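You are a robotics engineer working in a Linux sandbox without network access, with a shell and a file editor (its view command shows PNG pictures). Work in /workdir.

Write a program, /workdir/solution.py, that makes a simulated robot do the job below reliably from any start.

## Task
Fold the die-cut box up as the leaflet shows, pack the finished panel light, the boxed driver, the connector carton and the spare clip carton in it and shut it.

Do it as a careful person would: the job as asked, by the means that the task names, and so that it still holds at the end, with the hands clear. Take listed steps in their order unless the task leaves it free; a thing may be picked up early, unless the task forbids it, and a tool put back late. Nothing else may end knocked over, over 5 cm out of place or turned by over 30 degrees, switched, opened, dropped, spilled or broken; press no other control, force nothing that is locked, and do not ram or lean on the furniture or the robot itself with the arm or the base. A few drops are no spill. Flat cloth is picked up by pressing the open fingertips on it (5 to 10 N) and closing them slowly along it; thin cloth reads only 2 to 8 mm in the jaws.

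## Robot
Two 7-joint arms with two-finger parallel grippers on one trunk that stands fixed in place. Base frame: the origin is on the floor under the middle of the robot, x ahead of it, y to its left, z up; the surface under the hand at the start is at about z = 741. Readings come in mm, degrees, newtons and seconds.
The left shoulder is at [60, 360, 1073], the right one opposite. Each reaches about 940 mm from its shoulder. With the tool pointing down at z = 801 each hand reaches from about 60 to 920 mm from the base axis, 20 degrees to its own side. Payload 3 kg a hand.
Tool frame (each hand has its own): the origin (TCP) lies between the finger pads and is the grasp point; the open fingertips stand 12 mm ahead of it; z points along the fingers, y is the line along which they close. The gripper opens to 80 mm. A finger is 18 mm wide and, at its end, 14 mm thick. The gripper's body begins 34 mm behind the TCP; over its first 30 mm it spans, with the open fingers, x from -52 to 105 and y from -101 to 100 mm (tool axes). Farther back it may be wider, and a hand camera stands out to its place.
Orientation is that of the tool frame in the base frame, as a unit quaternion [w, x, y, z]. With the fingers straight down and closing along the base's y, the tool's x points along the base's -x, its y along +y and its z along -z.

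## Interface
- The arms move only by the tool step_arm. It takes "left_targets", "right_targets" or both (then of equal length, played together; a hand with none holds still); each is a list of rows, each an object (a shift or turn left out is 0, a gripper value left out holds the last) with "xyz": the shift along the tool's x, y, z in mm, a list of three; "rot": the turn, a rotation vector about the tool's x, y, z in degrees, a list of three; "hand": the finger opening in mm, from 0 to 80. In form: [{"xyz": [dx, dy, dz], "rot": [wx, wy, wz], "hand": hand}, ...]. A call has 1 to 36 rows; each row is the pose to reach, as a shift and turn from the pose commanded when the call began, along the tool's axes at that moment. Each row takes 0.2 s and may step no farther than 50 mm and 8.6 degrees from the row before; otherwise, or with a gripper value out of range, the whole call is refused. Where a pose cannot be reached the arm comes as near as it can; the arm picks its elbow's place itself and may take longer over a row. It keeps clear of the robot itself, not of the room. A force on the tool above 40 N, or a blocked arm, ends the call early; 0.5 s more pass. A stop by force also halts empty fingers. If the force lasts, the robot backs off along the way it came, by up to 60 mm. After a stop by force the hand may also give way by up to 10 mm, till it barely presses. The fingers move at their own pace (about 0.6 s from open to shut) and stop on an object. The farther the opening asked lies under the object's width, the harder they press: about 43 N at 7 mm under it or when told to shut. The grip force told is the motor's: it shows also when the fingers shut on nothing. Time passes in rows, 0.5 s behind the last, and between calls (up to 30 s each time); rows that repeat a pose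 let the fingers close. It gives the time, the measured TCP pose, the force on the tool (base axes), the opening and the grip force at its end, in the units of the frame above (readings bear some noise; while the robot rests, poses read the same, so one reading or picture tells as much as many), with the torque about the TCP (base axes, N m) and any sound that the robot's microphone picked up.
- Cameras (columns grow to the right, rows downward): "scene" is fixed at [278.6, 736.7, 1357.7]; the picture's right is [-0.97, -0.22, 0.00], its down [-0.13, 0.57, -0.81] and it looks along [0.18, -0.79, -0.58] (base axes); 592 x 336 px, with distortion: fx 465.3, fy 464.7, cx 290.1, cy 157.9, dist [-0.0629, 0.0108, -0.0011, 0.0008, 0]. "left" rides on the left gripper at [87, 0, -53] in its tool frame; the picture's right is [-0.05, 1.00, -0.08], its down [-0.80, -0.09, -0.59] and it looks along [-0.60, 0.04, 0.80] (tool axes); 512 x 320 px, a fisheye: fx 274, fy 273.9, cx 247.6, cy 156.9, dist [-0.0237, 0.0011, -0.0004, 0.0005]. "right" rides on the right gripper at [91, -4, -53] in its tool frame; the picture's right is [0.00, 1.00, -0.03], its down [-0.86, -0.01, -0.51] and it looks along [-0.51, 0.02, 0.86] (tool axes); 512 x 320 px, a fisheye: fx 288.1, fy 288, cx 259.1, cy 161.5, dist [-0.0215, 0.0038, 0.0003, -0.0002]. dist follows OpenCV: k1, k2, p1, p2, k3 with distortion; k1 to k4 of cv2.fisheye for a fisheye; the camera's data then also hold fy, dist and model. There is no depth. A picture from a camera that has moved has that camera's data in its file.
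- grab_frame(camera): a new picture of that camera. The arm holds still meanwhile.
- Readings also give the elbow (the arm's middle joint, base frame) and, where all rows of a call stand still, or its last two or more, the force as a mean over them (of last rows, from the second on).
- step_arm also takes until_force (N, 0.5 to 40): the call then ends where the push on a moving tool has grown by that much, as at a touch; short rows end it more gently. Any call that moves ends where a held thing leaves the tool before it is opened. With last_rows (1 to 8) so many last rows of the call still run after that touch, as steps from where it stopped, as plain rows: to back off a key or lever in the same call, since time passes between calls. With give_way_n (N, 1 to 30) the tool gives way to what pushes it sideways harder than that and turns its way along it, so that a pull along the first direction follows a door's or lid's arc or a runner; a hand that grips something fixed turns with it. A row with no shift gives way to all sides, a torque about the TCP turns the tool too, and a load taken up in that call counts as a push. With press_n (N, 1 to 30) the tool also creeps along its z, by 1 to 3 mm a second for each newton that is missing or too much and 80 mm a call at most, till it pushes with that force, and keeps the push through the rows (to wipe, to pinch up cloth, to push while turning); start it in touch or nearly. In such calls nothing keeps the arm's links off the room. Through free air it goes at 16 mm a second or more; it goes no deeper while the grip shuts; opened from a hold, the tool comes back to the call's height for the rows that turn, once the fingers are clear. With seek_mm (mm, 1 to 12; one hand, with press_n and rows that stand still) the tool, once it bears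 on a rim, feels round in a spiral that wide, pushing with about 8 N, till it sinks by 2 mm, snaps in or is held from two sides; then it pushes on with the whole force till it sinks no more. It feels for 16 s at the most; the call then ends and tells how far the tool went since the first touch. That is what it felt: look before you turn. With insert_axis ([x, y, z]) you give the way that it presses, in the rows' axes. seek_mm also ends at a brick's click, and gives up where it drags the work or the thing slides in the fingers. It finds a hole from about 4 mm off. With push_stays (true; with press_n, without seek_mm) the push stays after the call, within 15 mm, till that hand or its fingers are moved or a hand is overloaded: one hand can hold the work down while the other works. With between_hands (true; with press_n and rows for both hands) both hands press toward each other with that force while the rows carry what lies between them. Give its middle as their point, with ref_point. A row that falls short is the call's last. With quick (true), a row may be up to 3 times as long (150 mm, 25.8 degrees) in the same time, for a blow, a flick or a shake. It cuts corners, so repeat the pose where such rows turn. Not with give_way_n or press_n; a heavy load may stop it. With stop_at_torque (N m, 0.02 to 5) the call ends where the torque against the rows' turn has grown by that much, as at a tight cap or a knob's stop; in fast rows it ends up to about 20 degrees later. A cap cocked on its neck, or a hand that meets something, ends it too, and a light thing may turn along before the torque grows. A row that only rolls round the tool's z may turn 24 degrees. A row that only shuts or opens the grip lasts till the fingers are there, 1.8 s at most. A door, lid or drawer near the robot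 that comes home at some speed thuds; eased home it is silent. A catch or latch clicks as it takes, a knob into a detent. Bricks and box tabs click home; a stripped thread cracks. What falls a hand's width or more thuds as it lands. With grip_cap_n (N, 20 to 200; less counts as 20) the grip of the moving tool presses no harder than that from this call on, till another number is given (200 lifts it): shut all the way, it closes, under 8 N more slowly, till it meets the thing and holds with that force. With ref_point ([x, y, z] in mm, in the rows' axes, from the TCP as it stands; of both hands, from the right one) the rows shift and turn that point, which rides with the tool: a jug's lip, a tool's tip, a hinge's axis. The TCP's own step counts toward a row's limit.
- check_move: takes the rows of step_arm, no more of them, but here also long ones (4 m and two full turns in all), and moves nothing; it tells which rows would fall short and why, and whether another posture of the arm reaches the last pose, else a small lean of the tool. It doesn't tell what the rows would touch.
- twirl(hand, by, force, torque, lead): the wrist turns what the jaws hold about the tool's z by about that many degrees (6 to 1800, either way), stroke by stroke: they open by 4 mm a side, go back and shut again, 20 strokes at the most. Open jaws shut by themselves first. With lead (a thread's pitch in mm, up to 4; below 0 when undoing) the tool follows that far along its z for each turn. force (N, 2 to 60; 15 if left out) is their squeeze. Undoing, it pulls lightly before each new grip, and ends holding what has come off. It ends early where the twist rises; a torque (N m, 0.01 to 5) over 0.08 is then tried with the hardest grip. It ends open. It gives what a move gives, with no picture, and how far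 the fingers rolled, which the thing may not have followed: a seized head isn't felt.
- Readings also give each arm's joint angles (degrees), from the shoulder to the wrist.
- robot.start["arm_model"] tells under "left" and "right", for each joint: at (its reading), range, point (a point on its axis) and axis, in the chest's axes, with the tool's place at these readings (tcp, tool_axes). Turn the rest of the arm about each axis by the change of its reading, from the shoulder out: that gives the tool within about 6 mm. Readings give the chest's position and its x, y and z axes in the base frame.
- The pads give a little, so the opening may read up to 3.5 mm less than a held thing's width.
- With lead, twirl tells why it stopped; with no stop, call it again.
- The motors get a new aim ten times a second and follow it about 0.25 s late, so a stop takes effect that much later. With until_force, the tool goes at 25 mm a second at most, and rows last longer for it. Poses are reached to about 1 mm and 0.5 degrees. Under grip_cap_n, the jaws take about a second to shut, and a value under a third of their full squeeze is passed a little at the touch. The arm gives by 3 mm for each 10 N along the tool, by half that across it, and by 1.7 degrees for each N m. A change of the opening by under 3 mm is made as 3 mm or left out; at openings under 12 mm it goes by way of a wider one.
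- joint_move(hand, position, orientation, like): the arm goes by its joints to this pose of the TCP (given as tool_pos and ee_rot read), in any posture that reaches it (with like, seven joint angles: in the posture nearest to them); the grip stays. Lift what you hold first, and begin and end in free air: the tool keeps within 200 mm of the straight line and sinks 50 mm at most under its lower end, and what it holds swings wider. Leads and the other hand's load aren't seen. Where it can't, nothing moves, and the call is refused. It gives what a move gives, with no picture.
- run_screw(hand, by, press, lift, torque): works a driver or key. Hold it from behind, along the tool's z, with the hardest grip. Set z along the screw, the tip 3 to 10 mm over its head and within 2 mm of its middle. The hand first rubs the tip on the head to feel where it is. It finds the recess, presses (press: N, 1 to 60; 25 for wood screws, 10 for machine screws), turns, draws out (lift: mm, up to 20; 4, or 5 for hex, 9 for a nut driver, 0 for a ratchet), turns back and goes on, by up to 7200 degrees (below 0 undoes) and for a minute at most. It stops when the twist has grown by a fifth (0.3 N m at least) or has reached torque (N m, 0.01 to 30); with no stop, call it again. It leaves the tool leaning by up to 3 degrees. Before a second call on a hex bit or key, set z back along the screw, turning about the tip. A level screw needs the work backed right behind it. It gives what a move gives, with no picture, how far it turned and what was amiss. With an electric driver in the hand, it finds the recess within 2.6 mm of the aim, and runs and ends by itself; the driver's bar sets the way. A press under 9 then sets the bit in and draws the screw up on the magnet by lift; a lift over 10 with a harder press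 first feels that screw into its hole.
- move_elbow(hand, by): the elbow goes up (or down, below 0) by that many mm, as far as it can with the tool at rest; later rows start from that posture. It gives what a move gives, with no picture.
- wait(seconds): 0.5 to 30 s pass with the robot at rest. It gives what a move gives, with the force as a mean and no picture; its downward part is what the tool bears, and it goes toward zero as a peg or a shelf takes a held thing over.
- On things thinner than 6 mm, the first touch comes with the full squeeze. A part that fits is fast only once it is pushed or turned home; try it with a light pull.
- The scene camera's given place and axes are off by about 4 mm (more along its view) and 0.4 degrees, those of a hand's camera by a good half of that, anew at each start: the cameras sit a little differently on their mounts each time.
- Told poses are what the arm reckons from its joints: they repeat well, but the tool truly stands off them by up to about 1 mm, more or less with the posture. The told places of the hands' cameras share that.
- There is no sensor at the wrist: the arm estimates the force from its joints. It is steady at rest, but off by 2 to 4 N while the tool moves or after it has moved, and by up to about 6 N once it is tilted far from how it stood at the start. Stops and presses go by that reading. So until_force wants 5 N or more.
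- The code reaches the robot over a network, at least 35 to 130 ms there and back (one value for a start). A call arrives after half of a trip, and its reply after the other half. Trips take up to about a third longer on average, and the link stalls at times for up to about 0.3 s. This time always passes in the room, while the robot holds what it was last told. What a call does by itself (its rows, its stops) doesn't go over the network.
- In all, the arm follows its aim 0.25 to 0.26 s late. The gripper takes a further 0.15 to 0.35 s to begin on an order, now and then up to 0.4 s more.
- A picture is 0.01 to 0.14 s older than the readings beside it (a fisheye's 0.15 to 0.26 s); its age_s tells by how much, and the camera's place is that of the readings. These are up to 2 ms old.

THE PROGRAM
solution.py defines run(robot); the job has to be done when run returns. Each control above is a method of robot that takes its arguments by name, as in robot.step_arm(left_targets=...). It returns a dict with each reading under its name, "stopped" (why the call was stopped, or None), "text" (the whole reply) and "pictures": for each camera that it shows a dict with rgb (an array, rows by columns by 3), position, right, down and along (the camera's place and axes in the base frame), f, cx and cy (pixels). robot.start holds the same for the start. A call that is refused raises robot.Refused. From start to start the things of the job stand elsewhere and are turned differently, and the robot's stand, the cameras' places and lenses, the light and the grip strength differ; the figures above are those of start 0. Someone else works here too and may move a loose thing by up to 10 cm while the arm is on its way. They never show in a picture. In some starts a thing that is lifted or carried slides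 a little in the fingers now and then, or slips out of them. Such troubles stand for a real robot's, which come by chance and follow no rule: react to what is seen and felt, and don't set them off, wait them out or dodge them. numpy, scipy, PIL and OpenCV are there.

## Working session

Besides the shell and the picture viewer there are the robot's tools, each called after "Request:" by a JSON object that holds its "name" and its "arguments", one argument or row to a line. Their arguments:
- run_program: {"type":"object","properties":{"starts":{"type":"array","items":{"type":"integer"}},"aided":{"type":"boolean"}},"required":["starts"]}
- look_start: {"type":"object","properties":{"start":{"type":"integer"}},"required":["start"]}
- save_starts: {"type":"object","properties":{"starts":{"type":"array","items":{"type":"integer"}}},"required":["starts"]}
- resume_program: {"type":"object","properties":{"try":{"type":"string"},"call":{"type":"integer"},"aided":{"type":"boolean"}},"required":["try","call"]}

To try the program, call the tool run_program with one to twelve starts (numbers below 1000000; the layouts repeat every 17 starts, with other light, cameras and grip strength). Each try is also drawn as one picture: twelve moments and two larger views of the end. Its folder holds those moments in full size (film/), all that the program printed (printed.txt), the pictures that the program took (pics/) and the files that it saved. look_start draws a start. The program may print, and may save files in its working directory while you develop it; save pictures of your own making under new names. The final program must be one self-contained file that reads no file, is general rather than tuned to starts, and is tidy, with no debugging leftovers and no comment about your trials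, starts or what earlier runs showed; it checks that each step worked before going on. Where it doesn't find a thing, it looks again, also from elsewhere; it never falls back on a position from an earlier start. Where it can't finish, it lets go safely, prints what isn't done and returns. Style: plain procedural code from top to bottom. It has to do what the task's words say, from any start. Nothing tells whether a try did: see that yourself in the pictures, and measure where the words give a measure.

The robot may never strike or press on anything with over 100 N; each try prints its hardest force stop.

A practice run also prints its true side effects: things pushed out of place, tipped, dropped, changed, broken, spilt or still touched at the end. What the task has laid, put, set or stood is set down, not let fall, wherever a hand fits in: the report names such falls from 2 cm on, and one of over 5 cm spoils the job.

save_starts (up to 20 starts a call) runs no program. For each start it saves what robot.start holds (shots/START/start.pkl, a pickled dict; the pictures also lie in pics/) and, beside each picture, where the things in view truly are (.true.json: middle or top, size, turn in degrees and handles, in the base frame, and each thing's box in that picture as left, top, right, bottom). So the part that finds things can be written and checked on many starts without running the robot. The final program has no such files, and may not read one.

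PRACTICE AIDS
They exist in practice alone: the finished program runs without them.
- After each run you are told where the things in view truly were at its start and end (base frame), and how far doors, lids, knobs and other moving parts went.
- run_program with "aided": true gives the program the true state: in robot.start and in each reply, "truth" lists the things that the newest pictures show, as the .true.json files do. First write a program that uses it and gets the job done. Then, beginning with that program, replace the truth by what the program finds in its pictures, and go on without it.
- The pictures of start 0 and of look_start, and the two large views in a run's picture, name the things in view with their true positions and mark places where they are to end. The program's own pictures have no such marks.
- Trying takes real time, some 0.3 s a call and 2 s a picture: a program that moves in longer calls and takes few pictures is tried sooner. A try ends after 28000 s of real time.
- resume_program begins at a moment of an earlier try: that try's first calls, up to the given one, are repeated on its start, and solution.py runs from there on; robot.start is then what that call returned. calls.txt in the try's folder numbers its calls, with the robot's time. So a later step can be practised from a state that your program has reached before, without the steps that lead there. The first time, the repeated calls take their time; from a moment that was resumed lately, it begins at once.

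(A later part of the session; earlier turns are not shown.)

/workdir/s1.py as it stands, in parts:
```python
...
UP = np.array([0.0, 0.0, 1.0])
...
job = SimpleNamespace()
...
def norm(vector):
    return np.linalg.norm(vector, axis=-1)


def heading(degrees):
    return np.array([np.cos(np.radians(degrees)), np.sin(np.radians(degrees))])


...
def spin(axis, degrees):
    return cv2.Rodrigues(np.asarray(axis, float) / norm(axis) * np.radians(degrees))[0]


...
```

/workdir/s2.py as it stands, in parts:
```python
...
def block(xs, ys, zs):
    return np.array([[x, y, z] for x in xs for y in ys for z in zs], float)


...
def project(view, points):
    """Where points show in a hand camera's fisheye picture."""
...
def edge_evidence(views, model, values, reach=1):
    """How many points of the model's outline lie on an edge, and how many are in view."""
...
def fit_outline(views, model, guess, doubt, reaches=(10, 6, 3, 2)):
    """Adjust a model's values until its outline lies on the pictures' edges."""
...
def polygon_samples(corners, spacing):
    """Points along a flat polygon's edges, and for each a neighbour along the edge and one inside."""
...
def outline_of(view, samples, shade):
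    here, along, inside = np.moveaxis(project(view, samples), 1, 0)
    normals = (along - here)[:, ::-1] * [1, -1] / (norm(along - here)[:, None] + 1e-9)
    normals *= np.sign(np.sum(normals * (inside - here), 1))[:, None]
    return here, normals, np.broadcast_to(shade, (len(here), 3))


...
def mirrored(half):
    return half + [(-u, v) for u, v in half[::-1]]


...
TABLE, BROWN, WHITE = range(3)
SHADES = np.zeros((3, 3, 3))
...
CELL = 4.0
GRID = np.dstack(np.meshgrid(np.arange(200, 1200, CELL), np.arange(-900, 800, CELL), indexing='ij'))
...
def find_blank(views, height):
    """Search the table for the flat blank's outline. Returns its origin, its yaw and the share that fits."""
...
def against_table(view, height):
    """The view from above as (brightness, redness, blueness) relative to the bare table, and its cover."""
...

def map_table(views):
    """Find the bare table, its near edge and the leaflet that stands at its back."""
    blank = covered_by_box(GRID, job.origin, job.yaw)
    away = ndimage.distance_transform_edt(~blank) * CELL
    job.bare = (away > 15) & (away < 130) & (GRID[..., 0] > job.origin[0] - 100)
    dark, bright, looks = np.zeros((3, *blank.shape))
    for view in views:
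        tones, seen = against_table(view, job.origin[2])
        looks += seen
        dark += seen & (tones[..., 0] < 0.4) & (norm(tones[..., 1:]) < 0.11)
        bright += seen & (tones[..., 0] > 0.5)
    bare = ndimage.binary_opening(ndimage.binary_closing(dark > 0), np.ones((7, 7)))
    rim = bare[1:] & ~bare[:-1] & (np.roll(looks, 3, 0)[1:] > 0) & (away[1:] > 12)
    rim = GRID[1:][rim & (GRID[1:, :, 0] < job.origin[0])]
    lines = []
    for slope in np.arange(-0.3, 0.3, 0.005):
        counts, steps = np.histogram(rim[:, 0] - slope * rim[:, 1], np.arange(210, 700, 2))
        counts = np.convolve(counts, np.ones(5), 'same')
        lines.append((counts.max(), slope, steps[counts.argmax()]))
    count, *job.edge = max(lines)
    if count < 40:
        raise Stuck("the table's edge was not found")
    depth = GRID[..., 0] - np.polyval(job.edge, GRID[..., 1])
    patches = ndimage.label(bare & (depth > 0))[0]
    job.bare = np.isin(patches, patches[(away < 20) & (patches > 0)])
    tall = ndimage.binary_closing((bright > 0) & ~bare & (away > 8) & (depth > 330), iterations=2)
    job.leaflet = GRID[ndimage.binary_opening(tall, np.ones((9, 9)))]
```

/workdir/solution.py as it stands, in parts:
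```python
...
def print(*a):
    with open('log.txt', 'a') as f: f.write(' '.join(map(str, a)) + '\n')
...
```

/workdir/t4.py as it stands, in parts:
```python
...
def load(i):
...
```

View /workdir/v/a.png

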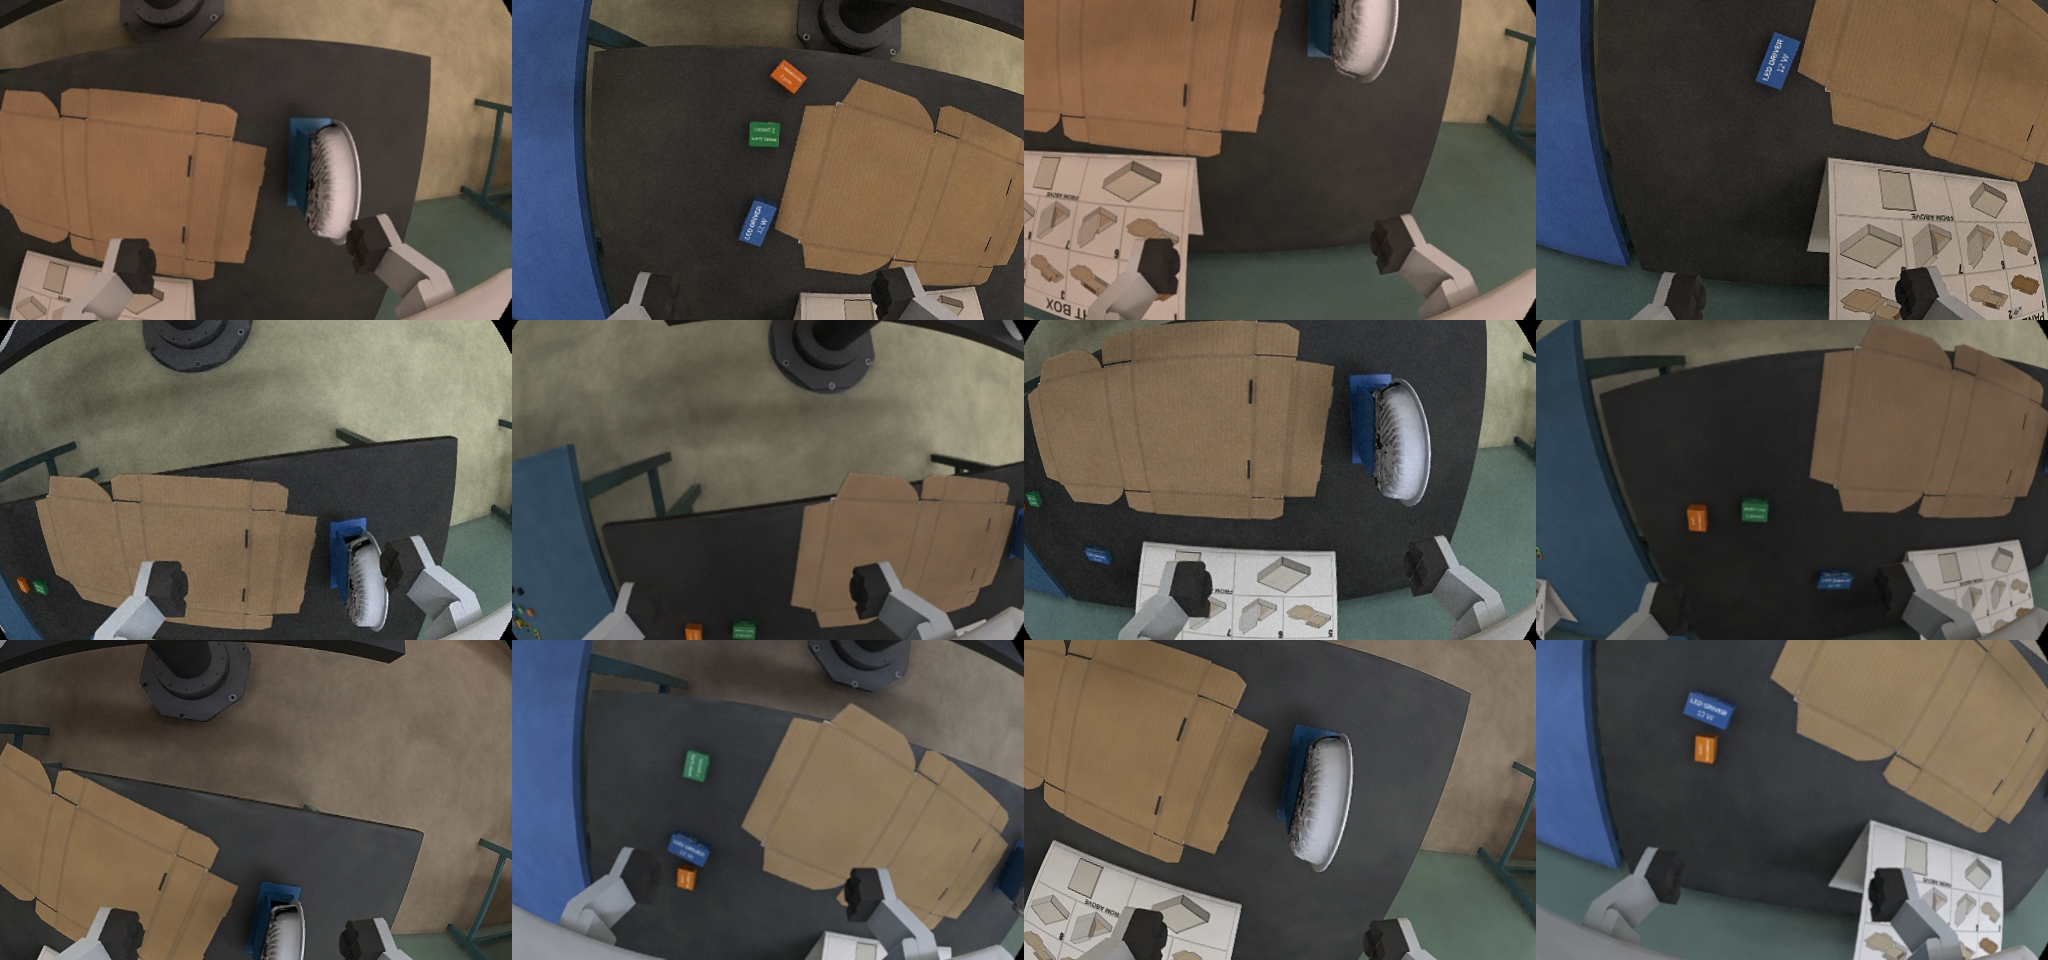

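```bash
cd /workdir && cat > t5.py <<'EOF'
exec(open('t4.py').read().split("if __name__")[0])
np.set_printoptions(precision=2,suppress=True)
tiles=[]
for i in range(8):
    views,TT=load(i);b=TT['die-cut box'];job.origin=np.array([*b['centre'][:2],b['foot_top_z'][0]]);job.yaw=b['yaw']-180
    map_table(views);row=[]
    out=[]
    for n in ('boxed driver','connector carton','spare clip carton','die-cut box'):
        c=np.array(TT[n]['centre']);o=[]
        for v in views[1::2]:
            tones,seen=against_table(v,TT[n]['foot_top_z'][1]-3)
            m=(norm(GRID-c[:2])<(14 if 'die' not in n else 80))&seen
            if m.sum()>20:o.append(tones[m].mean(0))
            if 'die' not in n:
                p=project(v,c);row.append(cv2.resize(cv2.getRectSubPix(v['rgb'].astype(np.uint8),(80,60),tuple(map(float,p))),None,fx=2,fy=2)[...,::-1])
        out.append(' '.join(map(str,o)))
    print(i,' | '.join(out));tiles.append(np.hstack(row))
cv2.imwrite('v/a.png',np.vstack(tiles))
EOF
python3 t5.py; tail -22 runs/060_start12/solution.py; tr -d ',' < runs/060_start12/log.txt | cut -c1-100 | tail -42
```

```text
0 [ 0.72 -0.28  0.38] [ 0.71 -0.31  0.41] | [ 0.62  0.54 -0.6 ] | [ 0.44 -0.63 -0.36] | [ 0.71  0.2  -0.26] [ 0.66  0.21 -0.26]
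1 [ 0.62 -0.16  0.32] | [ 0.64  0.42 -0.58] | [ 0.46 -0.44 -0.21] | [ 0.7   0.18 -0.23] [ 0.72  0.18 -0.22]
2 [ 0.46 -0.22  0.33] [ 0.58 -0.2   0.33] | [ 0.44  0.53 -0.62] | [ 0.33 -0.53 -0.33] | [ 0.5   0.19 -0.23] [ 0.49  0.2  -0.23]
3 [ 0.66 -0.27  0.27] | [ 0.63  0.49 -0.66] | [ 0.54 -0.55 -0.31] | [ 0.74  0.18 -0.21] [ 0.76  0.19 -0.21]
4 [ 0.8  -0.29  0.41] | [ 0.82  0.53 -0.42] | [ 0.52 -0.58 -0.39] | [ 0.87  0.19 -0.26] [ 0.89  0.2  -0.27]
5 [ 0.5  -0.24  0.3 ] [ 0.59 -0.23  0.32] | [ 0.55  0.46 -0.68] | [ 0.48 -0.48 -0.25] | [ 0.67  0.18 -0.28] [ 0.67  0.18 -0.27]
6 [ 0.52 -0.3   0.32] | [ 0.65  0.53 -0.5 ] [ 0.63  0.55 -0.53] | [ 0.45 -0.49 -0.33] | [ 0.63  0.22 -0.24] [ 0.66  0.23 -0.23]
7 [ 0.68 -0.32  0.36] | [ 0.58  0.56 -0.85] | [ 0.51 -0.63 -0.34] [ 0.56 -0.57 -0.29] | [ 0.81  0.19 -0.26] [ 0.75  0.19 -0.25]
    go(h, [rise(h, 150), (g + Z * 130, R, min(w + 20, 80)), (g + Z * 30, R)], free=True)
    go(h, [(g, R)], step=6)
    go(h, [(g, R, 0)] * 7, grip_cap_n=20)
    go(h, [(g + Z * 130, R), (P(u, v, 150), T(az)), (P(u, v, 85), T(az))], free=True)
    go(h, [(P(u, v, 32), T(az))], step=5, until_force=6)
    go(h, [(P(u, v, 20), T(az))], step=1.5, until_force=5)
    p, R = S['cmd'][h]
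    go(h, [(p, R, w + 6)] * 4 + [(p + Z * 80, R)], step=10, free=True)
    t = truth((h,), quiet=True).get(name)
    print(name, t and (tobox(np.array(t['centre'])), t['yaw'], t['tilt']))

def run(robot):
    init(robot)
    S['B'] = (np.array([508, 66, 731.0]), rot(Z, -11))
    S['n'] = 0
    seat_lamp()
    aside('left'); park('left')
    aside('right')
    carton('boxed driver', (453, -428), -17, -90, -4, 180, 70)
    carton('connector carton', (631, -510), -179 + 90, -83, 58, 270, 30)
    carton('spare clip carton', (709, -329), -95 + 90, -81, -66, 270, 34)
    truth(('scene',))
elbow right 13.0 0.3
elbow right -2.2 9.5
#8 616s r [-0.1 -270.4 15.6] e [0.0 0.0 -0.2] 0.1 F [-4 -4 15] w 0.0 21 o [0 -1 -1] 
#9 619s l [24.4 134.8 109.5] e [-0.6 -0.2 -0.5] 0.2 F [0 -2 1] w 0.0 20 o [-4 -4 16] 
#10 623s l [25.0 98.8 92.2] e [0.0 0.8 0.2] 0.2 F [1 0 -1] w 0.0 21 o [-4 -4 16] 
push [25.2 17.1 31. ] 169.0 171 [731.0 793.0] [508.0 66.0 733.0]
#13 625s l [24.9 -34.5 63.6] e [-0.1 0.5 -0.4] 0.2 F [0 -1 0] w 0.0 21 o [-5 -4 16] 
#14 627s l [24.7 -34.1 54.3] e [-0.3 0.9 9.3] 0.0 F [0 0 0] w 0.0 21 o [-4 -4 15] touch
#15 631s l [26.4 -63.9 51.0] e [1.7 0.2 -3.3] 0.1 F [0 1 3] w 0.0 20 o [-4 -4 16] 
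#16 632s l [25.3 -63.5 106.1] e [-1.1 0.4 -3.9] 0.1 F [0 0 0] w 0.0 21 o [-3 -5 14] 
drag [ 27.8 -11.9  21. ] 170.0 180 [734.0 770.0] [508.0 66.0 733.0]
elbow left 34.6 1.7
elbow right 12.5 4.9
#26 646s r [41.5 -495.8 50.3] e [1.2 -0.4 0.3] 0.2 F [0 -1 1] w 79.9 0 o [0 -1 0] 
#27 648s r [41.0 -495.0 20.2] e [0.7 0.4 0.2] 0.2 F [0 0 1] w 79.9 0 o [0 -2 -1] 
#28 650s r [41.0 -495.2 20.0] e [0.8 0.3 0.0] 0.2 F [0 0 1] w 68.6 16 o [0 -2 -1] 
#29 655s r [-88.7 -2.9 83.7] e [1.3 1.1 -1.3] 0.4 F [-1 -2 -1] w 68.6 16 o [-1 -1 -1] 
#30 658s r [-89.6 -4.2 32.3] e [0.4 -0.2 0.3] 0.4 F [0 -1 2] w 68.6 16 o [-1 0 0] 
#31 660s r [-89.6 -3.5 23.0] e [0.4 0.5 3.0] 0.4 F [-2 0 1] w 68.6 16 o [-1 0 0] touch
#32 664s r [-89.8 -4.2 102.7] e [-0.3 -0.8 -0.3] 0.3 F [-1 -1 0] w 75.9 0 o [-1 0 0] 
boxed driver (array([-90.8  -4.4  14. ]) -100.0 0)
#34 668s r [231.0 -542.2 51.6] e [0.4 -0.2 1.6] 0.3 F [-1 -1 0] w 49.5 0 o [0 0 -1] 
#35 670s r [230.1 -541.6 20.9] e [-0.6 0.4 0.9] 0.3 F [-2 -1 2] w 49.5 0 o [0 0 -1] 
#36 673s r [230.0 -541.7 20.9] e [-0.7 0.3 0.9] 0.3 F [-2 -1 2] w 29.0 16 o [0 0 0] 
#37 678s r [-85.8 58.1 86.4] e [-2.8 0.1 1.4] 0.5 F [-1 0 0] w 29.0 16 o [0 -1 0] 
#38 681s r [-82.1 57.1 35.1] e [0.9 -0.9 3.1] 0.3 F [0 -2 0] w 29.0 16 o [-1 -1 0] touch
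#39 682s r [-81.7 57.6 33.3] e [1.3 -0.4 13.3] 0.2 F [-1 -3 0] w 29.0 16 o [0 -1 0] touch
#40 686s r [-82.7 57.1 113.7] e [-1.0 -0.5 0.4] 0.0 F [1 -1 -2] w 36.0 0 o [0 -1 -1] 
connector carton (array([-84.6  57.9  13. ]) -101.0 0)
#42 690s r [273.1 -348.7 51.0] e [0.4 0.7 1.0] 0.1 F [-1 -2 0] w 54.1 0 o [-1 -1 0] 
#43 692s r [272.5 -349.3 20.2] e [-0.2 0.1 0.2] 0.1 F [0 -1 2] w 54.1 0 o [-1 -1 0] 
#44 695s r [272.6 -349.3 20.2] e [-0.1 0.1 0.2] 0.1 F [0 -1 2] w 33.0 16 o [-1 -1 0] 
#45 699s r [-81.5 -66.3 84.8] e [-0.5 -0.3 -0.2] 0.3 F [-1 0 0] w 33.0 15 o [-1 -1 1] 
#46 702s r [-80.9 -65.4 32.2] e [0.1 0.6 0.2] 0.2 F [0 -1 1] w 33.0 16 o [0 -1 1] 
#47 704s r [-80.3 -65.3 23.0] e [0.7 0.7 3.0] 0.2 F [-2 -2 1] w 33.0 16 o [0 -1 1] touch
#48 707s r [-80.8 -65.8 103.4] e [-0.5 -0.5 0.4] 0.1 F [0 -1 0] w 39.9 0 o [0 -1 1] 
spare clip carton (array([-83.1 -65.1  13. ]) -102.0 0)
#50 TRUTH  FrWa=90 InWa=96 WaTo=84 lBaEa=90 rBaEa=89 rFrEa=90 rLiWi=86 rSi=89 [([500.0 69.0 733.0] 1
```

View /workdir/v/a.png

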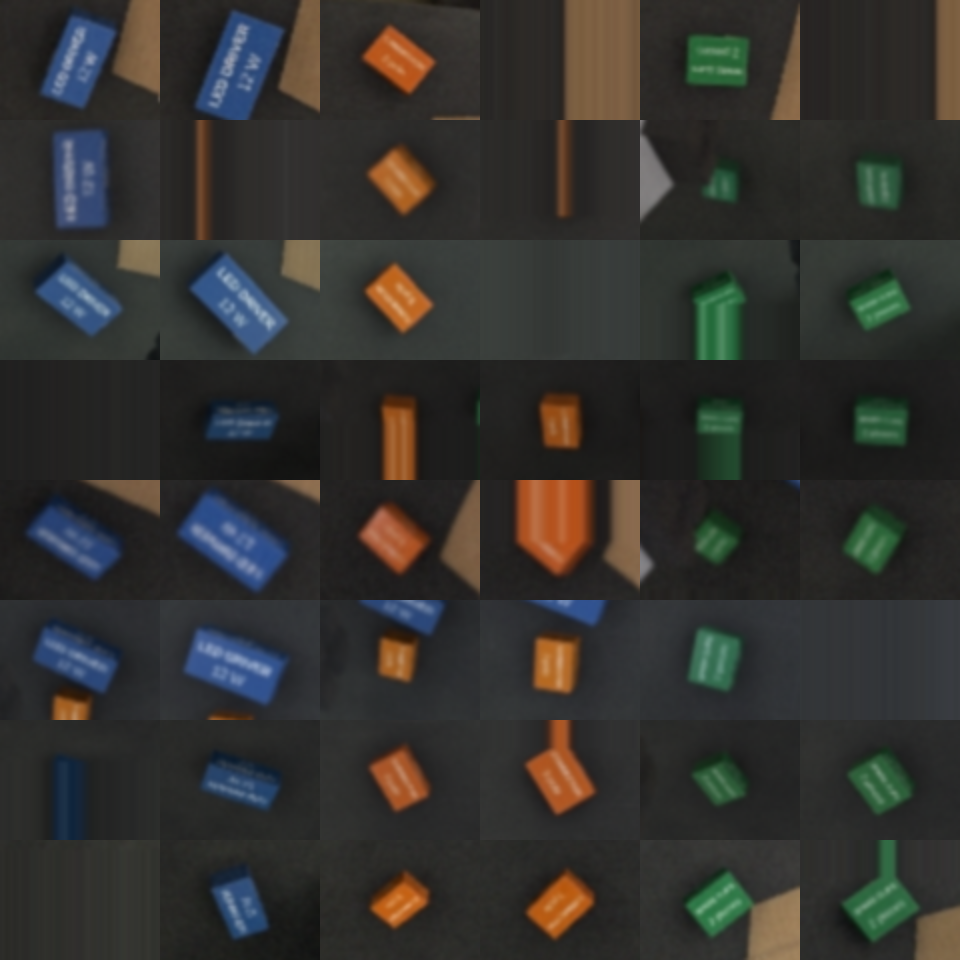

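```bash
cd /workdir && python3 - <<'EOF'
s=open('s2.py').read()
old=s[s.index("    depth = GRID[..., 0] - np.polyval(job.edge"):]
new='''    depth = table_depth(GRID)
    job.bare = largest_patch((bare | (away < 15)) & (depth > 0) & (depth < 660))
    hull = cv2.convexHull(np.argwhere(job.bare)[:, ::-1].astype(np.int32))
    job.table = cv2.fillConvexPoly(np.zeros(blank.shape, np.uint8), hull, 1) > 0
    job.bare &= bare
    tall = ndimage.binary_closing((bright > 0) & ~bare & (away > 8) & (depth > 330) & (depth < 560), iterations=2)
    job.leaflet = GRID[largest_patch(ndimage.binary_opening(tall & (abs(GRID[..., 1]) < 400), np.ones((9, 9))))]


# ---------------------------------------------------------------- finding the things

def find_lamp(views):
    """The middle and the yaw of the panel light as it stands on edge, its flange to the left."""
    def model(values, view):
        rotation = spin(UP, values[2]) @ spin([1, 0, 0], 90)
        rim = LAMP_RIM @ rotation[:, :2].T + [*values[:2], job.origin[2] + 89] - 17 * rotation[:, 2]
        outer = (rim[:, 0] - rim[:, 2]) @ rotation[:, :2] @ ((view['eye'] - rim[:, 0].mean(0)) @ rotation[:, :2]) > 0
        return outline_of(view, rim, SHADES[WHITE, TABLE] * (outer & (rim[:, 0, 2] > job.origin[2] + 65))[:, None])
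    fits = [(0, 0, 0, 0)]
    for view in views:
        tones, seen = against_table(view, job.origin[2] + 150)
        white = seen & (tones[..., 0] > 0.6) & (norm(tones[..., 1:]) < 0.2) & (table_depth(GRID) < 380)
        cells = GRID[largest_patch(white & job.table & (GRID[..., 1] > job.origin[1] + 100))]
        for shift in block((-15, 0, 15), (-10, 5), (0,)) if len(cells) > 60 else ():
            values = fit_outline(views, model, [*cells.mean(0), 0] + shift, (30, 30, 10))
            found, in_view = edge_evidence(views, model, values, 2)
            fits.append((found / max(in_view, 25), *values))
    share, x, y, yaw = max(fits)
    return SimpleNamespace(middle=np.array([x, y, job.origin[2] + 89]), yaw=yaw) if share > 0.6 else None


def carton_outline(view, values, size, base, shade):
    samples = polygon_samples(mirrored([(size[0] / 2, -size[1] / 2), (size[0] / 2, size[1] / 2)]), 4)
    foot = samples @ spin(UP, values[2])[:, :2].T + [*values[:2], base]
    facing = np.sum((foot[:, 0] - foot[:, 2]) * (view['eye'] - foot[:, 0]), 1) > 60
    weights = np.r_[np.ones(len(foot)), facing]
    return outline_of(view, np.vstack([foot + size[2] * UP, foot]), weights[:, None] * shade)


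def find_carton(name, views, lift=0):
    """A carton that lies on any of its faces, lift mm above the table, or None."""
    size, hue, shade = CARTONS[name]
    base, fits = job.origin[2] + lift, []
    for view in views:
        tones, seen = against_table(view, base + 20)
        coloured = ndimage.binary_closing(tones[..., 1:] @ hue > 1, iterations=2) & seen
        patches = ndimage.label(coloured & (norm(GRID - job.rack[:2]) > 140))[0]
        areas = np.bincount(patches.ravel()) * CELL ** 2 / (size[0] * size[1])
        cells = GRID[largest_patch(((0.25 < areas) & (areas < 3))[patches] & job.table)]
        for order in ((0, 1, 2), (0, 2, 1), (1, 2, 0)) if len(cells) else ():
            lying = np.take(size, order)

            def model(values, view):
                return carton_outline(view, values, lying, base, shade)
            for yaw in range(0, 180, 20):
                values = fit_outline(views, model, [*cells.mean(0), yaw], (20, 20, 30), (6, 4, 2))
                found, in_view = edge_evidence(views, model, values)
                fits.append((found / max(in_view, 30) + 0.1 * (order[2] == 2), *values, *lying))
    if not fits or max(fits)[0] < 0.55:
        return None
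    _, x, y, yaw, *lying = max(fits)
    return SimpleNamespace(foot=np.array([x, y, base]), yaw=yaw, size=lying, share=max(fits)[0])
'''
s=s.replace(old,new)
s=s.replace('''def map_table(views):''','''def largest_patch(mask):
    patches = ndimage.label(mask)[0]
    return patches == np.bincount(patches[mask], minlength=2)[1:].argmax() + 1


def table_depth(points):
    """How far points lie beyond the table's near edge."""
    return points[..., 0] - np.polyval(job.edge, points[..., 1])


def map_table(views):''')
s=s.replace('''def find_lamp(views):''','''LAMP_RIM = polygon_samples(85 * heading(np.arange(0, 360, 5)).T, 7)
CARTONS = {  # size, weights of redness and blueness that single out its colour, shade of its edge
    'boxed driver': ((70, 36, 22), (-2.6, 3.4), (0.2, 0.45, 0.87)),
    'connector carton': ((42, 30, 20), (1.45, -1.45), (0.93, 0.33, -0.15)),
    'spare clip carton': ((42, 34, 20), (-4.0, -2.0), (0.05, 0.95, 0.3))}


def find_lamp(views):''')
open('s2.py','w').write(s)
EOF
cat > t5.py <<'EOF'
exec(open('t4.py').read().split("if __name__")[0])
np.set_printoptions(precision=1,suppress=True)
ims=[]
for i in range(8):
    views,TT=load(i)
    job.origin,job.yaw,share=find_blank(views,741)
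    map_table(views);t0=time.time()
    L=find_lamp(views[::2]);t=TT['finished panel light'];job.rack=np.array(t['centre'])
    print(i,'leaf',round(table_depth(job.leaflet).min()),'lamp',L and (L.middle-t['centre'],round(L.yaw-t['yaw'],1)),t['tilt'],round(time.time()-t0,1))
    for n in CARTONS:
        t0=time.time();c=find_carton(n,views[1::2]);t=TT[n]
        print('   ',n,c and (c.foot[:2]-t['centre'][:2],round((c.yaw-t['yaw']+90)%180-90),np.array(c.size),round(c.share,2)),round(time.time()-t0,1))
    im=np.zeros(GRID.shape[:2]+(3,),np.uint8);im[job.table]=60;im[job.bare]=120
    L=((job.leaflet-GRID[0,0])/CELL).astype(int);im[tuple(L.T)]=(0,0,255)
    ims.append(im[::-1,::-1])
cv2.imwrite('v/a.png',np.vstack([np.hstack(ims[k:k+4]) for k in (0,4)]))
EOF
python3 t5.py 2>&1 | sed -e 's/array//g; s/np.float64//g'
```

```text
0 leaf 418 lamp None 92 0.1
    boxed driver (([ 5. , -0.6]), 0, ([70, 36, 22]), (1.02)) 0.9
    connector carton (([ 0.6, -1.3]), 0, ([42, 30, 20]), (1.1)) 0.4
    spare clip carton (([-0.2, -1.6]), 1, ([42, 34, 20]), (1.1)) 0.8
1 leaf 487 lamp (([-6.8, -4.8, -1.9]), (-0.1)) 92 0.1
    boxed driver (([-1.,  1.]), 0, ([70, 36, 22]), (1.1)) 0.5
    connector carton (([0.2, 1.1]), 0, ([42, 30, 20]), (1.1)) 0.4
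    spare clip carton (([ 1.6, -0.9]), 0, ([42, 34, 20]), (0.93)) 0.8
2 leaf 438 lamp (([ 1.2, -2.7, -0.3]), (0.7)) 92 0.1
    boxed driver (([ 1.1, -1.6]), 1, ([70, 36, 22]), (1.01)) 0.9
    connector carton (([-2.1, -1.8]), 1, ([42, 30, 20]), (1.1)) 0.4
    spare clip carton (([-0.4, -1.7]), 0, ([42, 34, 20]), (0.9)) 0.4
3 leaf 435 lamp None 92 0.1
    boxed driver (([5.5, 4.9]), 38, ([70, 36, 22]), (0.82)) 0.5
    connector carton (([1.4, 1. ]), 0, ([42, 30, 20]), (1.1)) 0.4
    spare clip carton (([1.2, 0.8]), -1, ([42, 34, 20]), (1.07)) 0.4
4 leaf 424 lamp None 92 0.1
    boxed driver (([-1.4, -3.3]), -3, ([70, 36, 22]), (1.07)) 0.9
    connector carton (([-1.4, -2.8]), 0, ([42, 30, 20]), (1.1)) 0.8
    spare clip carton (([-2.4, -3.3]), -1, ([42, 34, 20]), (1.08)) 0.4
5 leaf 419 lamp (([-0.9, -4.9, -1.9]), (-0.7)) 92 0.1
    boxed driver (([ 3.4, -4.2]), 0, ([70, 36, 22]), (1.08)) 0.9
    connector carton (([ 2.3, -3.5]), 0, ([42, 30, 20]), (1.09)) 0.8
    spare clip carton (([-1.1, -3.3]), 1, ([42, 34, 20]), (1.07)) 0.4
6 leaf 477 lamp (([-0.5, -4.9, -1. ]), (-1.1)) 92 0.1
    boxed driver (([2.3, 0.2]), 0, ([70, 36, 22]), (0.95)) 0.5
    connector carton (([-1.4,  0.7]), 0, ([42, 30, 20]), (1.1)) 0.7
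    spare clip carton (([0.9, 0.3]), 1, ([42, 34, 20]), (0.97)) 0.7
7 leaf 430 lamp (([-21.4,  -5.6,   1.3]), (5.9)) 92 0.1
    boxed driver (([1.7, 0.3]), -1, ([70, 36, 22]), (0.99)) 0.5
    connector carton (([1.6, 0.9]), 0, ([42, 30, 20]), (1.1)) 0.7
    spare clip carton (([ 3.4, -0.3]), 4, ([42, 34, 20]), (1.08)) 0.8
```

View /workdir/v/a.png

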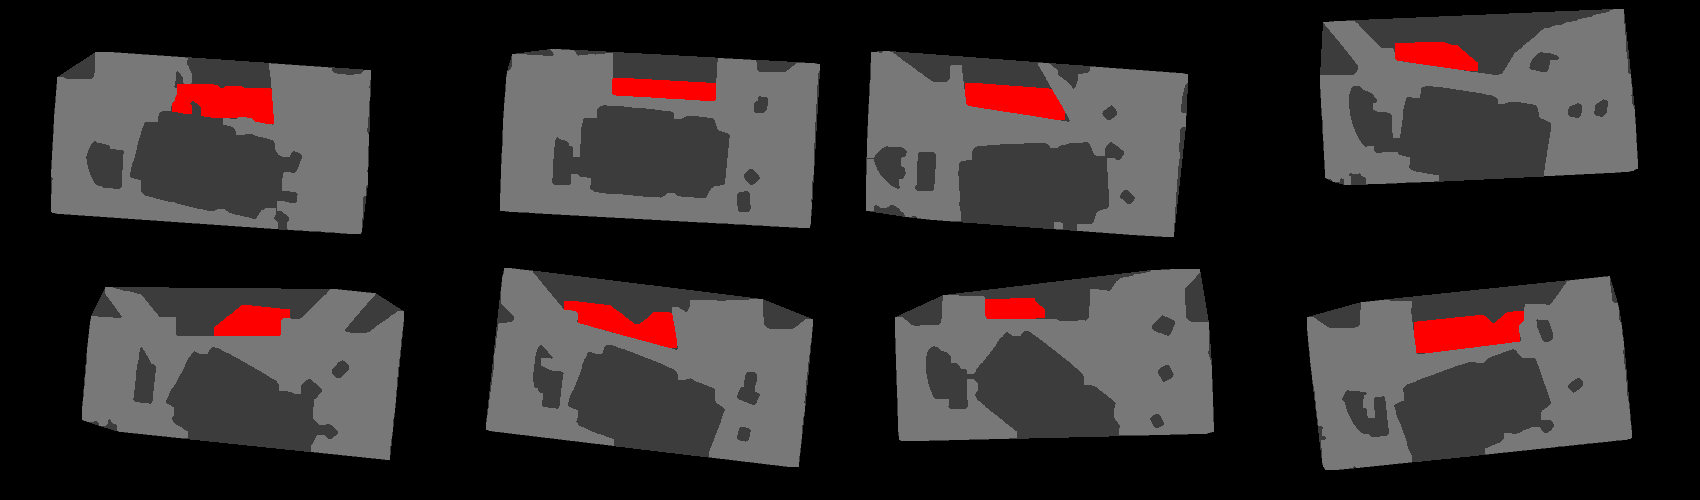

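```bash
cd /workdir && cat > t6.py <<'EOF'
exec(open('t4.py').read().split("if __name")[0])
tiles=[]
for i in (0,1,4,7):
    views,TT=load(i);t=TT['finished panel light'];c=np.array(t['centre'])
    for v in views[::2]:
        p=project(v,c+UP*30);K=3
        im=cv2.resize(cv2.getRectSubPix(v['rgb'].astype(np.uint8),(130,160),tuple(map(float,p))),None,fx=K,fy=K)[...,::-1].copy()
        R=spin(UP,t['yaw'])@spin([1,0,0],92)
        for r,off,col in ((85,-18,(0,0,255)),(75,12,(0,255,0))):
            pts=(r*heading(np.arange(0,360,6)).T)@R[:,:2].T+c+off*R[:,2]
            for q in project(v,pts): cv2.circle(im,tuple(((q-p+[65,80])*K).astype(int)),1,col,-1)
        tiles.append(im)
cv2.imwrite('v/a.png',np.vstack([np.hstack(tiles[:4]),np.hstack(tiles[4:])]))
EOF
python3 t6.py
```

```text
(no output)
```

View /workdir/v/a.png

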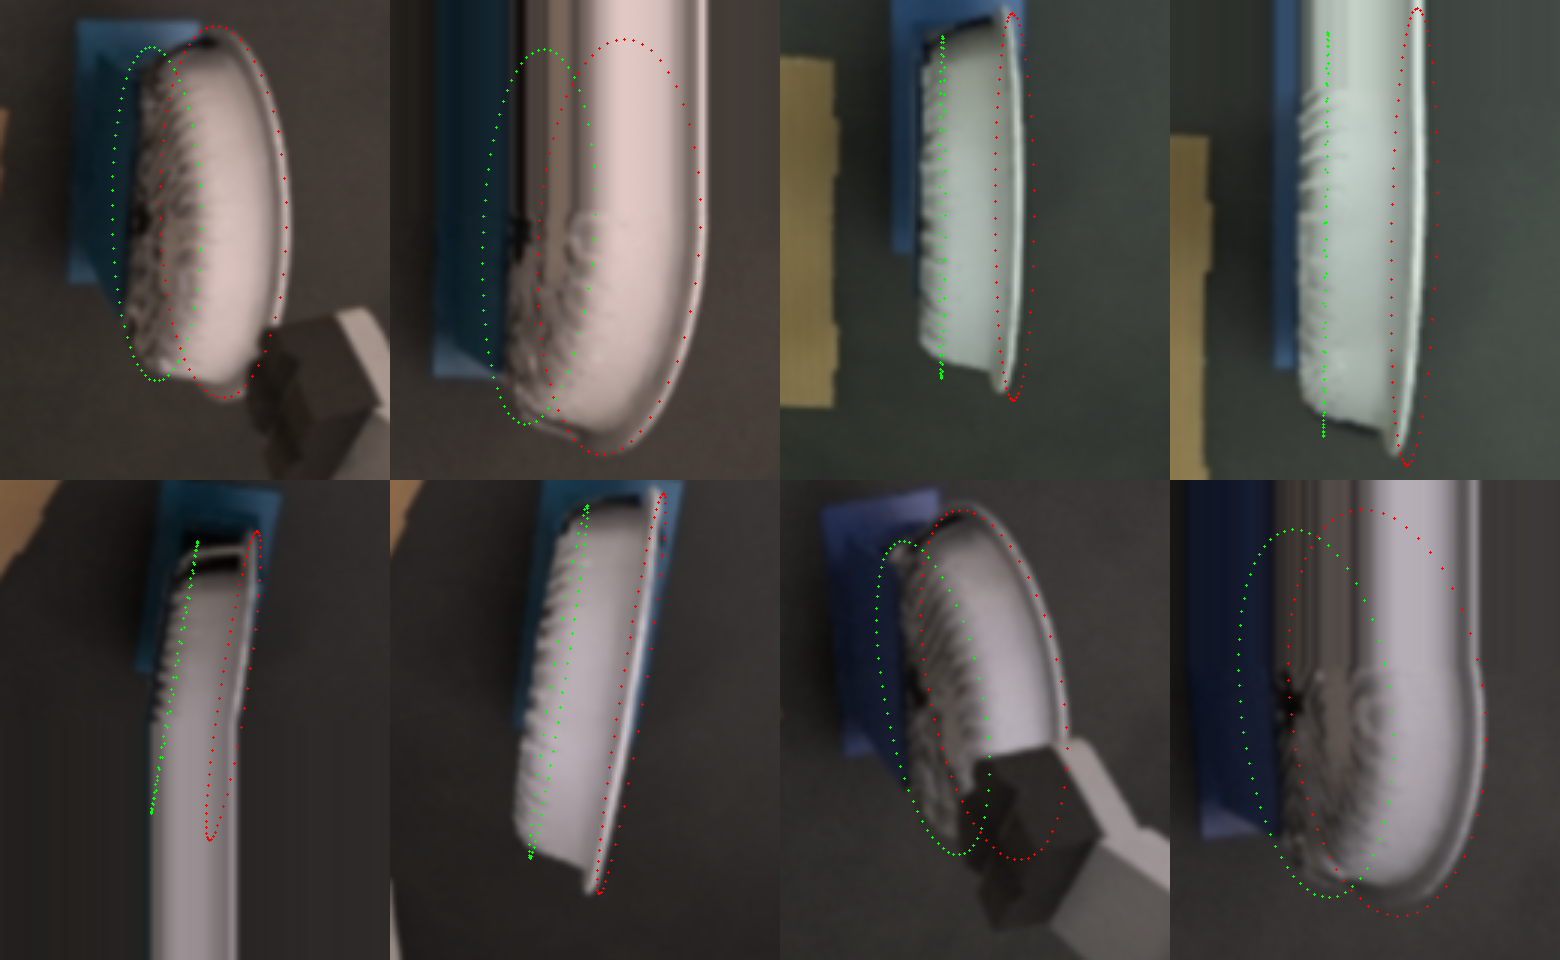

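```bash
cd /workdir && python3 - <<'EOF'
s=open('s2.py').read()
a=s.index("        rotation = spin(UP, values[2]) @ spin([1, 0, 0], 90)");b=s.index("    fits = [(0, 0, 0, 0)]")
s=s[:a]+'''        rotation = spin(UP, values[2]) @ spin([1, 0, 0], 92)
        rim = LAMP_RIM @ rotation[:, :2].T + [*values[:2], job.origin[2] + 89] - 15 * rotation[:, 2]
        return outline_of(view, rim, SHADES[WHITE, TABLE] * (rim[:, 0, 2:] > job.origin[2] + 70))
'''+s[b:]
s=s.replace("found / max(in_view, 25), *values","found / max(in_view, 30), *values").replace("if share > 0.6 else None","if share > 0.5 else None")
s=s.replace('''    job.leaflet = GRID[largest_patch(ndimage.binary_opening(tall & (abs(GRID[..., 1]) < 400), np.ones((9, 9))))]''','''    job.leaflet = GRID[ndimage.binary_opening(tall & (abs(GRID[..., 1]) < 400), np.ones((9, 9)))]''')
open('s2.py','w').write(s)
EOF
python3 t5.py 2>&1 | sed -e 's/array//g; s/np.float64//g' | grep leaf
```

```text
0 leaf 418 lamp None 92 0.1
1 leaf 487 lamp (([-3.3, -0.2, -1.9]), (-0.1)) 92 0.1
2 leaf 438 lamp (([-0.3,  1.5, -0.3]), (4.0)) 92 0.1
3 leaf 435 lamp None 92 0.1
4 leaf 409 lamp None 92 0.1
5 leaf 419 lamp (([-0.6, -0.3, -1.9]), (-0.2)) 92 0.1
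6 leaf 477 lamp (([-0. , -0.5, -1. ]), (-0.9)) 92 0.1
7 leaf 430 lamp (([-13.5,  -9.2,   1.3]), (-2.0)) 92 0.1
```

```bash
cd /workdir && cat > t6.py <<'EOF'
exec(open('t4.py').read().split("if __name")[0])
np.set_printoptions(precision=1,suppress=True)
for i in range(8):
    views,TT=load(i);t=TT['finished panel light'];c=np.array(t['centre'])
    job.origin,job.yaw,share=find_blank(views,741);map_table(views)
    def model(values, view):
        rotation = spin(UP, values[2]) @ spin([1, 0, 0], 92)
        rim = LAMP_RIM @ rotation[:, :2].T + [*values[:2], job.origin[2] + 89] - 15 * rotation[:, 2]
        return outline_of(view, rim, SHADES[WHITE, TABLE] * (rim[:, 0, 2:] > job.origin[2] + 70))
    o=[]
    for view in views[::2]:
        tones, seen = against_table(view, job.origin[2] + 150)
        white = seen & (tones[..., 0] > 0.6) & (norm(tones[..., 1:]) < 0.2) & (table_depth(GRID) < 380)
        cells = GRID[largest_patch(white & job.table & (GRID[..., 1] > job.origin[1] + 100))]
        o.append((len(cells),cells.mean(0)-c[:2] if len(cells) else None))
    v=fit_outline(views[::2],model,[*c[:2],t['yaw']],(30,30,10))
    print(i,o,v-[*c[:2],t['yaw']],edge_evidence(views[::2],model,v,2))
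EOF
python3 t6.py 2>&1 | sed -e 's/array//g; s/np.float64//g'
```

```text
0 [(966, ([-135.2,  160.7])), (652, ([ 21.1, 165.5]))] [0.9 5.4 0.6] ((40.96932154211692), np.int64(44))
1 [(184, ([-29.2,  -0.7])), (145, ([ 2.2, -3.1]))] [-3.4 -0.2 -0.1] ((49.78131449547035), np.int64(51))
2 [(291, ([-11.7,  -1.8])), (259, ([ 8.3, -0.1]))] [1.6 1.3 0.6] ((58.54522298664081), np.int64(64))
3 [(205, ([-172.9,  128.9])), (733, ([-109.4,  138. ]))] [-0.3 -0.6 -0.6] ((45.38387965914636), np.int64(46))
4 [(120, ([-149.7,  212.4])), (1069, ([-88.6, 193. ]))] [-1.6  0.4 -0.3] ((44.9997394153558), np.int64(45))
5 [(0, None), (128, ([-4. , -2.8]))] [-0.6 -0.4 -0.2] ((47.208073895352015), np.int64(50))
6 [(0, None), (301, ([-11.2,  -1.7]))] [-0.1 -0.5 -0.9] ((45.506323748701824), np.int64(46))
7 [(93, ([-48.9,  -9.6])), (129, ([ 173.6, -175.6]))] [-5.   1.5 -0.6] ((36.53926451315027), np.int64(41))
```

```bash
cd /workdir && python3 - <<'EOF'
s=open('s2.py').read()
a=s.index("        tones, seen = against_table(view, job.origin[2] + 150)");b=s.index("            values = fit_outline(views, model, [*cells.mean(0), 0] + shift")
s=s[:a]+'''        tones, seen = against_table(view, job.origin[2] + 10)
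        rack = largest_patch(seen & (tones[..., 1:] @ BLUE > 1) & job.table & (GRID[..., 1] > job.origin[1]))
        tones, seen = against_table(view, job.origin[2] + 150)
        white = seen & (tones[..., 0] > 0.6) & (norm(tones[..., 1:]) < 0.2)
        cells = GRID[largest_patch(white & ndimage.binary_dilation(rack, iterations=20))]
        for shift in block((-20, 0, 20, 40), (-8, 8), (0,)) if len(cells) > 50 else ():
'''+s[b:]
s=s.replace("(70, 36, 22), (-2.6, 3.4),","(70, 36, 22), BLUE,").replace("CARTONS = {","BLUE = (-2.6, 3.4)\nCARTONS = {")
open('s2.py','w').write(s)
EOF
python3 t5.py 2>&1 | sed -e 's/array//g; s/np.float64//g' | grep leaf; for r in 050 052 055 056 062; do echo == $r; sed -n '/^def run/,$p' runs/${r}_start12/solution.py; done
```

```text
0 leaf 418 lamp (([ 0.9,  5.5, -1.1]), (0.6)) 92 0.2
1 leaf 487 lamp (([-3.3, -0.2, -1.9]), (-0.1)) 92 0.1
2 leaf 438 lamp (([ 0.1,  1.5, -0.3]), (3.6)) 92 0.2
3 leaf 435 lamp (([-0.2, -0.6,  0.2]), (-0.7)) 92 0.1
4 leaf 409 lamp (([-1.9,  0.5,  2.2]), (-0.1)) 92 0.1
5 leaf 419 lamp (([-0.6, -0.4, -1.9]), (-0.2)) 92 0.1
6 leaf 477 lamp (([-0.1, -0.5, -1. ]), (-0.9)) 92 0.1
7 leaf 430 lamp (([-11.8,  -7.2,   1.3]), (-2.7)) 92 0.2
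== 050
def run(robot):
    init(robot)
    S['B'] = (np.array([488, 28, 731.0]), rot(Z, -13))
    S['n'] = 0
    h = 'left'
    p, R = pose(h)
    pr, Rr = view('right', P(60, -60, 70), P(40, 90, 15), -Z)
    print(angles('right', Rr), tobox(pr))
    go('right', [(P(66, -130, 120), T(270 + 180 - 60, 0, -20))], free=True)
    truth(('right', 'left'))
    for k in range(3):
        go(h, [(p, R, 0)] * 6)
        truth((h,))
        go(h, [(p, R, 30)] * 4)
        truth((h,))
    go(h, [(p, R, 0)] * 6)
    truth((h, 'right'))
== 052
def run(robot):
    init(robot)
    S['B'] = (np.array([487, 22, 731.0]), rot(Z, -13))
    S['n'] = 0
    h = 'left'
    p, R = pose(h)
    go(h, [(p, R, 0)] * 3, grip_cap_n=20)
    for F in (10, 18, 26):
        r = go(h, [S['cmd'][h]] * 10, press_n=F)
        truth((h,))
    print(r['text'], list(r.keys()))
    p, R = pose(h)
    go(h, [(p + Z * 3, R, 40)] * 4 + [(p + Z * 70, R, 40)])
    truth((h, 'right'))
== 055
def run(robot):
    init(robot)
    S['B'] = (np.array([499, 70, 731.0]), rot(Z, -9))
    S['n'] = 0
    fold_wing(-1)
    away('left'); away('right')
    fold_wing(1)
    away('right'); away('left')
    truth(('scene', 'left', 'right'))
    go('left', [(np.array([500, 200, 1050.]), orient(180, 0, -25))], free=True)
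    truth(('left',))
    go('left', [(np.array([520, 382, 1020.]), orient(180, 0, 0))], free=True)
    truth(('left',))
    go('left', [(np.array([520, 480, 1000.]), orient(90, 0, 10))], free=True)
    truth(('left',))
== 056
def run(robot):
    init(robot)
    S['B'] = (np.array([506, 70, 731.0]), rot(Z, -9))
    S['n'] = 0
    fold_wing(1)
    away('right'); away('left')
    truth(('scene', 'left', 'right'))
    go('left', [(np.array([500, 200, 1050.]), orient(180, 0, -25))], free=True)
    truth(('left',))
    go('left', [(np.array([520, 382, 1020.]), orient(180, 0, 0))], free=True)
    truth(('left',))
    go('left', [(np.array([520, 480, 1000.]), orient(90, 0, 10))], free=True)
    truth(('left',))
== 062
def run(robot):
    init(robot)
    S['B'] = (np.array([500, 69, 731.0]), rot(Z, -10.3))
    S['n'] = 0
    press_flap((168, 170, 170))
```

```bash
cd /workdir && for r in 047 048 049 054 058 061 063; do echo == $r; sed -n '/^def run/,$p' runs/${r}_start12/solution.py | grep -v "init(\|S\['n'\]"; done; tr -d ',' < runs/050_start12/log.txt | cut -c1-90 | grep -v TRUTH | head -20;  tr -d ',' < runs/052_start12/log.txt | cut -c1-100 | head -10
```

```text
== 047
def run(robot):
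    S['B'] = (np.array([485, 19, 731.0]), rot(Z, -12))
    aside('left'); aside('right')
    hold('right', 45, -30, T(335, 14, -12), q3=30)
    h = 'left'
    pinch_ear(-1, 1)
    R = T(180, 0, 14)
    at = lambda t: sweep_pose((-119.5, 25), (-1, 0), 53.3, R, t)
    hover(h, at(60)[0], R, 0, 80)
    for top in (92, 97, 102):
        go(h, [at(t) for t in np.linspace(70, top, 8)])
        truth((h,), tag='held')
        go(h, [at(t) for t in np.linspace(top, 70, 16)])
        truth((h,), tag='free')
== 048
def run(robot):
    S['B'] = (np.array([488, 22, 731.0]), rot(Z, -13))
    aside('left'); aside('right')
    hold('right', 0, -170, T(270), 15, q3=10)
    pinch_ear(1, 1, 15)
    aside('left')
    fold_front()
== 049
def run(robot):
    S['B'] = (np.array([487, 21, 731.0]), rot(Z, -13))
    h = 'left'
    R = T(180)
    at = lambda w, z: (P(0, 99.5 - w / 2, z), R, w)
    go(h, [at(26, 42), at(29, 37), at(32, 32), at(32, 28), at(32, 28)], step=3)
    truth((h,))
    for w, z in ((27, 28), (23, 29), (19, 30), (15, 31), (11, 31), (7, 31)):
        go(h, [at(w, z)] * 3)
        truth((h,))
    go(h, [(at(9, 31)[0], R, 40)] * 4 + [(at(9, 100)[0], R, 40)])
    truth((h,))
== 054
def run(robot):
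    S['B'] = (np.array([487, 22, 731.0]), rot(Z, -13))
    go('right', [(P(60, -330, 150), T(335, 14, -12))], free=True)
    shift_tray((500, 70), -9)
    fold_wing(-1)
    away('left'); away('right')
    fold_wing(1)
    away('right'); away('left')
    truth(('scene', 'left', 'right'))
== 058
def run(robot):
    S['B'] = (np.array([508, 66, 731.0]), rot(Z, -11))
    pack_lamp((522, 382, 820), 4)
    truth(('scene',))
== 061
def run(robot):
    S['B'] = (np.array([500, 69, 731.0]), rot(Z, -10.3))
    aside('right')
    pinch_side(40)
    TT = raise_back()
    fold_flap(TT['die-cut box back wall']['now'])
== 063
def run(robot):
    S['B'] = (np.array([500, 70, 731.0]), rot(Z, -10.3))
    relift()
    p, R = S['cmd']['left']
    go('left', [(p, R, 26)] * 4 + [(p + Z * 70, R, 26), (P(0, 135, 120), T(90, 0, 20), 0), (P(0, 135, 58), T(90, 0, 20), 0)], free=True, step=20)
    go('left', [(P(0, 110, 58), T(90, 0, 20), 0)], step=4)
    swing()
    for t in (120, 140):
        go('right', [behind(k, np.interp(k, [100, 140], [160, 110]), np.interp(k, [100, 140], [-35, -45]), np.interp(k, [120, 140], [76, 30])) for k in np.linspace(t - 20, t, 8)])
        truth(('right', 'left'))
[  82.4   -9.9 -105.7] [52.6 13.5  0.7]
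#1 424s r [66.4 -130.3 119.6] e [0.4 -0.3 -0.4] 0.4 F [-1 -3 2] w 0.0 21 o [1 1 3] 
#4 426s l [-0.2 88.9 27.6] e [0.1 -0.3 -0.2] 0.3 F [1 1 2] w 17.2 21 o [0 -2 1] 
#6 428s l [-0.4 88.7 27.9] e [-0.1 -0.5 0.1] 0.7 F [0 0 1] w 30.4 1 o [0 -2 1] 
#8 431s l [-0.3 89.1 27.7] e [0.0 -0.1 -0.1] 0.8 F [1 0 0] w 9.2 27 o [0 -2 1] 
#10 433s l [-0.3 89.1 27.7] e [0.0 -0.1 -0.1] 0.8 F [1 0 0] w 30.4 0 o [0 -2 1] 
#12 435s l [-0.4 89.1 27.7] e [-0.1 -0.1 -0.1] 0.8 F [0 0 0] w 9.2 27 o [0 -2 1] 
#14 437s l [-0.2 88.9 28.1] e [0.1 -0.3 0.3] 0.8 F [1 -1 1] w 30.4 1 o [0 -2 1] 
#16 439s l [-0.2 88.9 27.5] e [0.1 -0.3 -0.3] 0.8 F [1 -1 3] w 9.2 27 o [0 -2 1] 
#1 440s l [-0.7 94.8 27.6] e [-0.1 -0.0 0.0] 0.0 F [0 -1 1] w 9.2 16 o [0 -2 1] 
#2 443s l [-0.7 94.8 27.6] e [-0.1 -0.0 0.0] 0.1 F [-3 0 10] w 9.2 16 o [0 -2 1] 
#3 TRUTH  FrWa=90 InWa=109 WaTo=72 lBaEa=90 lFrEa=90 lSi=88 rBaEa=89 rSi=88 [([487.0 22.0 733.0] 167
#4 445s l [-0.1 94.9 25.9] e [0.7 0.2 -1.7] 0.3 F [-6 1 19] w 9.2 17 o [0 -2 1] 
   TEXT ['heard: click click']
#5 TRUTH  FrWa=90 InWa=100 WaTo=80 lBaEa=90 lFrEa=90 lSi=89 rBaEa=89 rSi=89 [([487.0 22.0 733.0] 167
#6 448s l [0.7 94.8 22.9] e [0.7 -0.1 -3.0] 0.0 F [-7 1 25] w 9.2 17 o [0 -2 1] 
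#7 TRUTH  FrWa=90 InWa=100 WaTo=80 lBaEa=90 lFrEa=90 lSi=89 rBaEa=89 rSi=89 [([487.0 22.0 733.0] 167
time_s: 447.8
left_tool_pos: [509.0 114.2 753.9]
```

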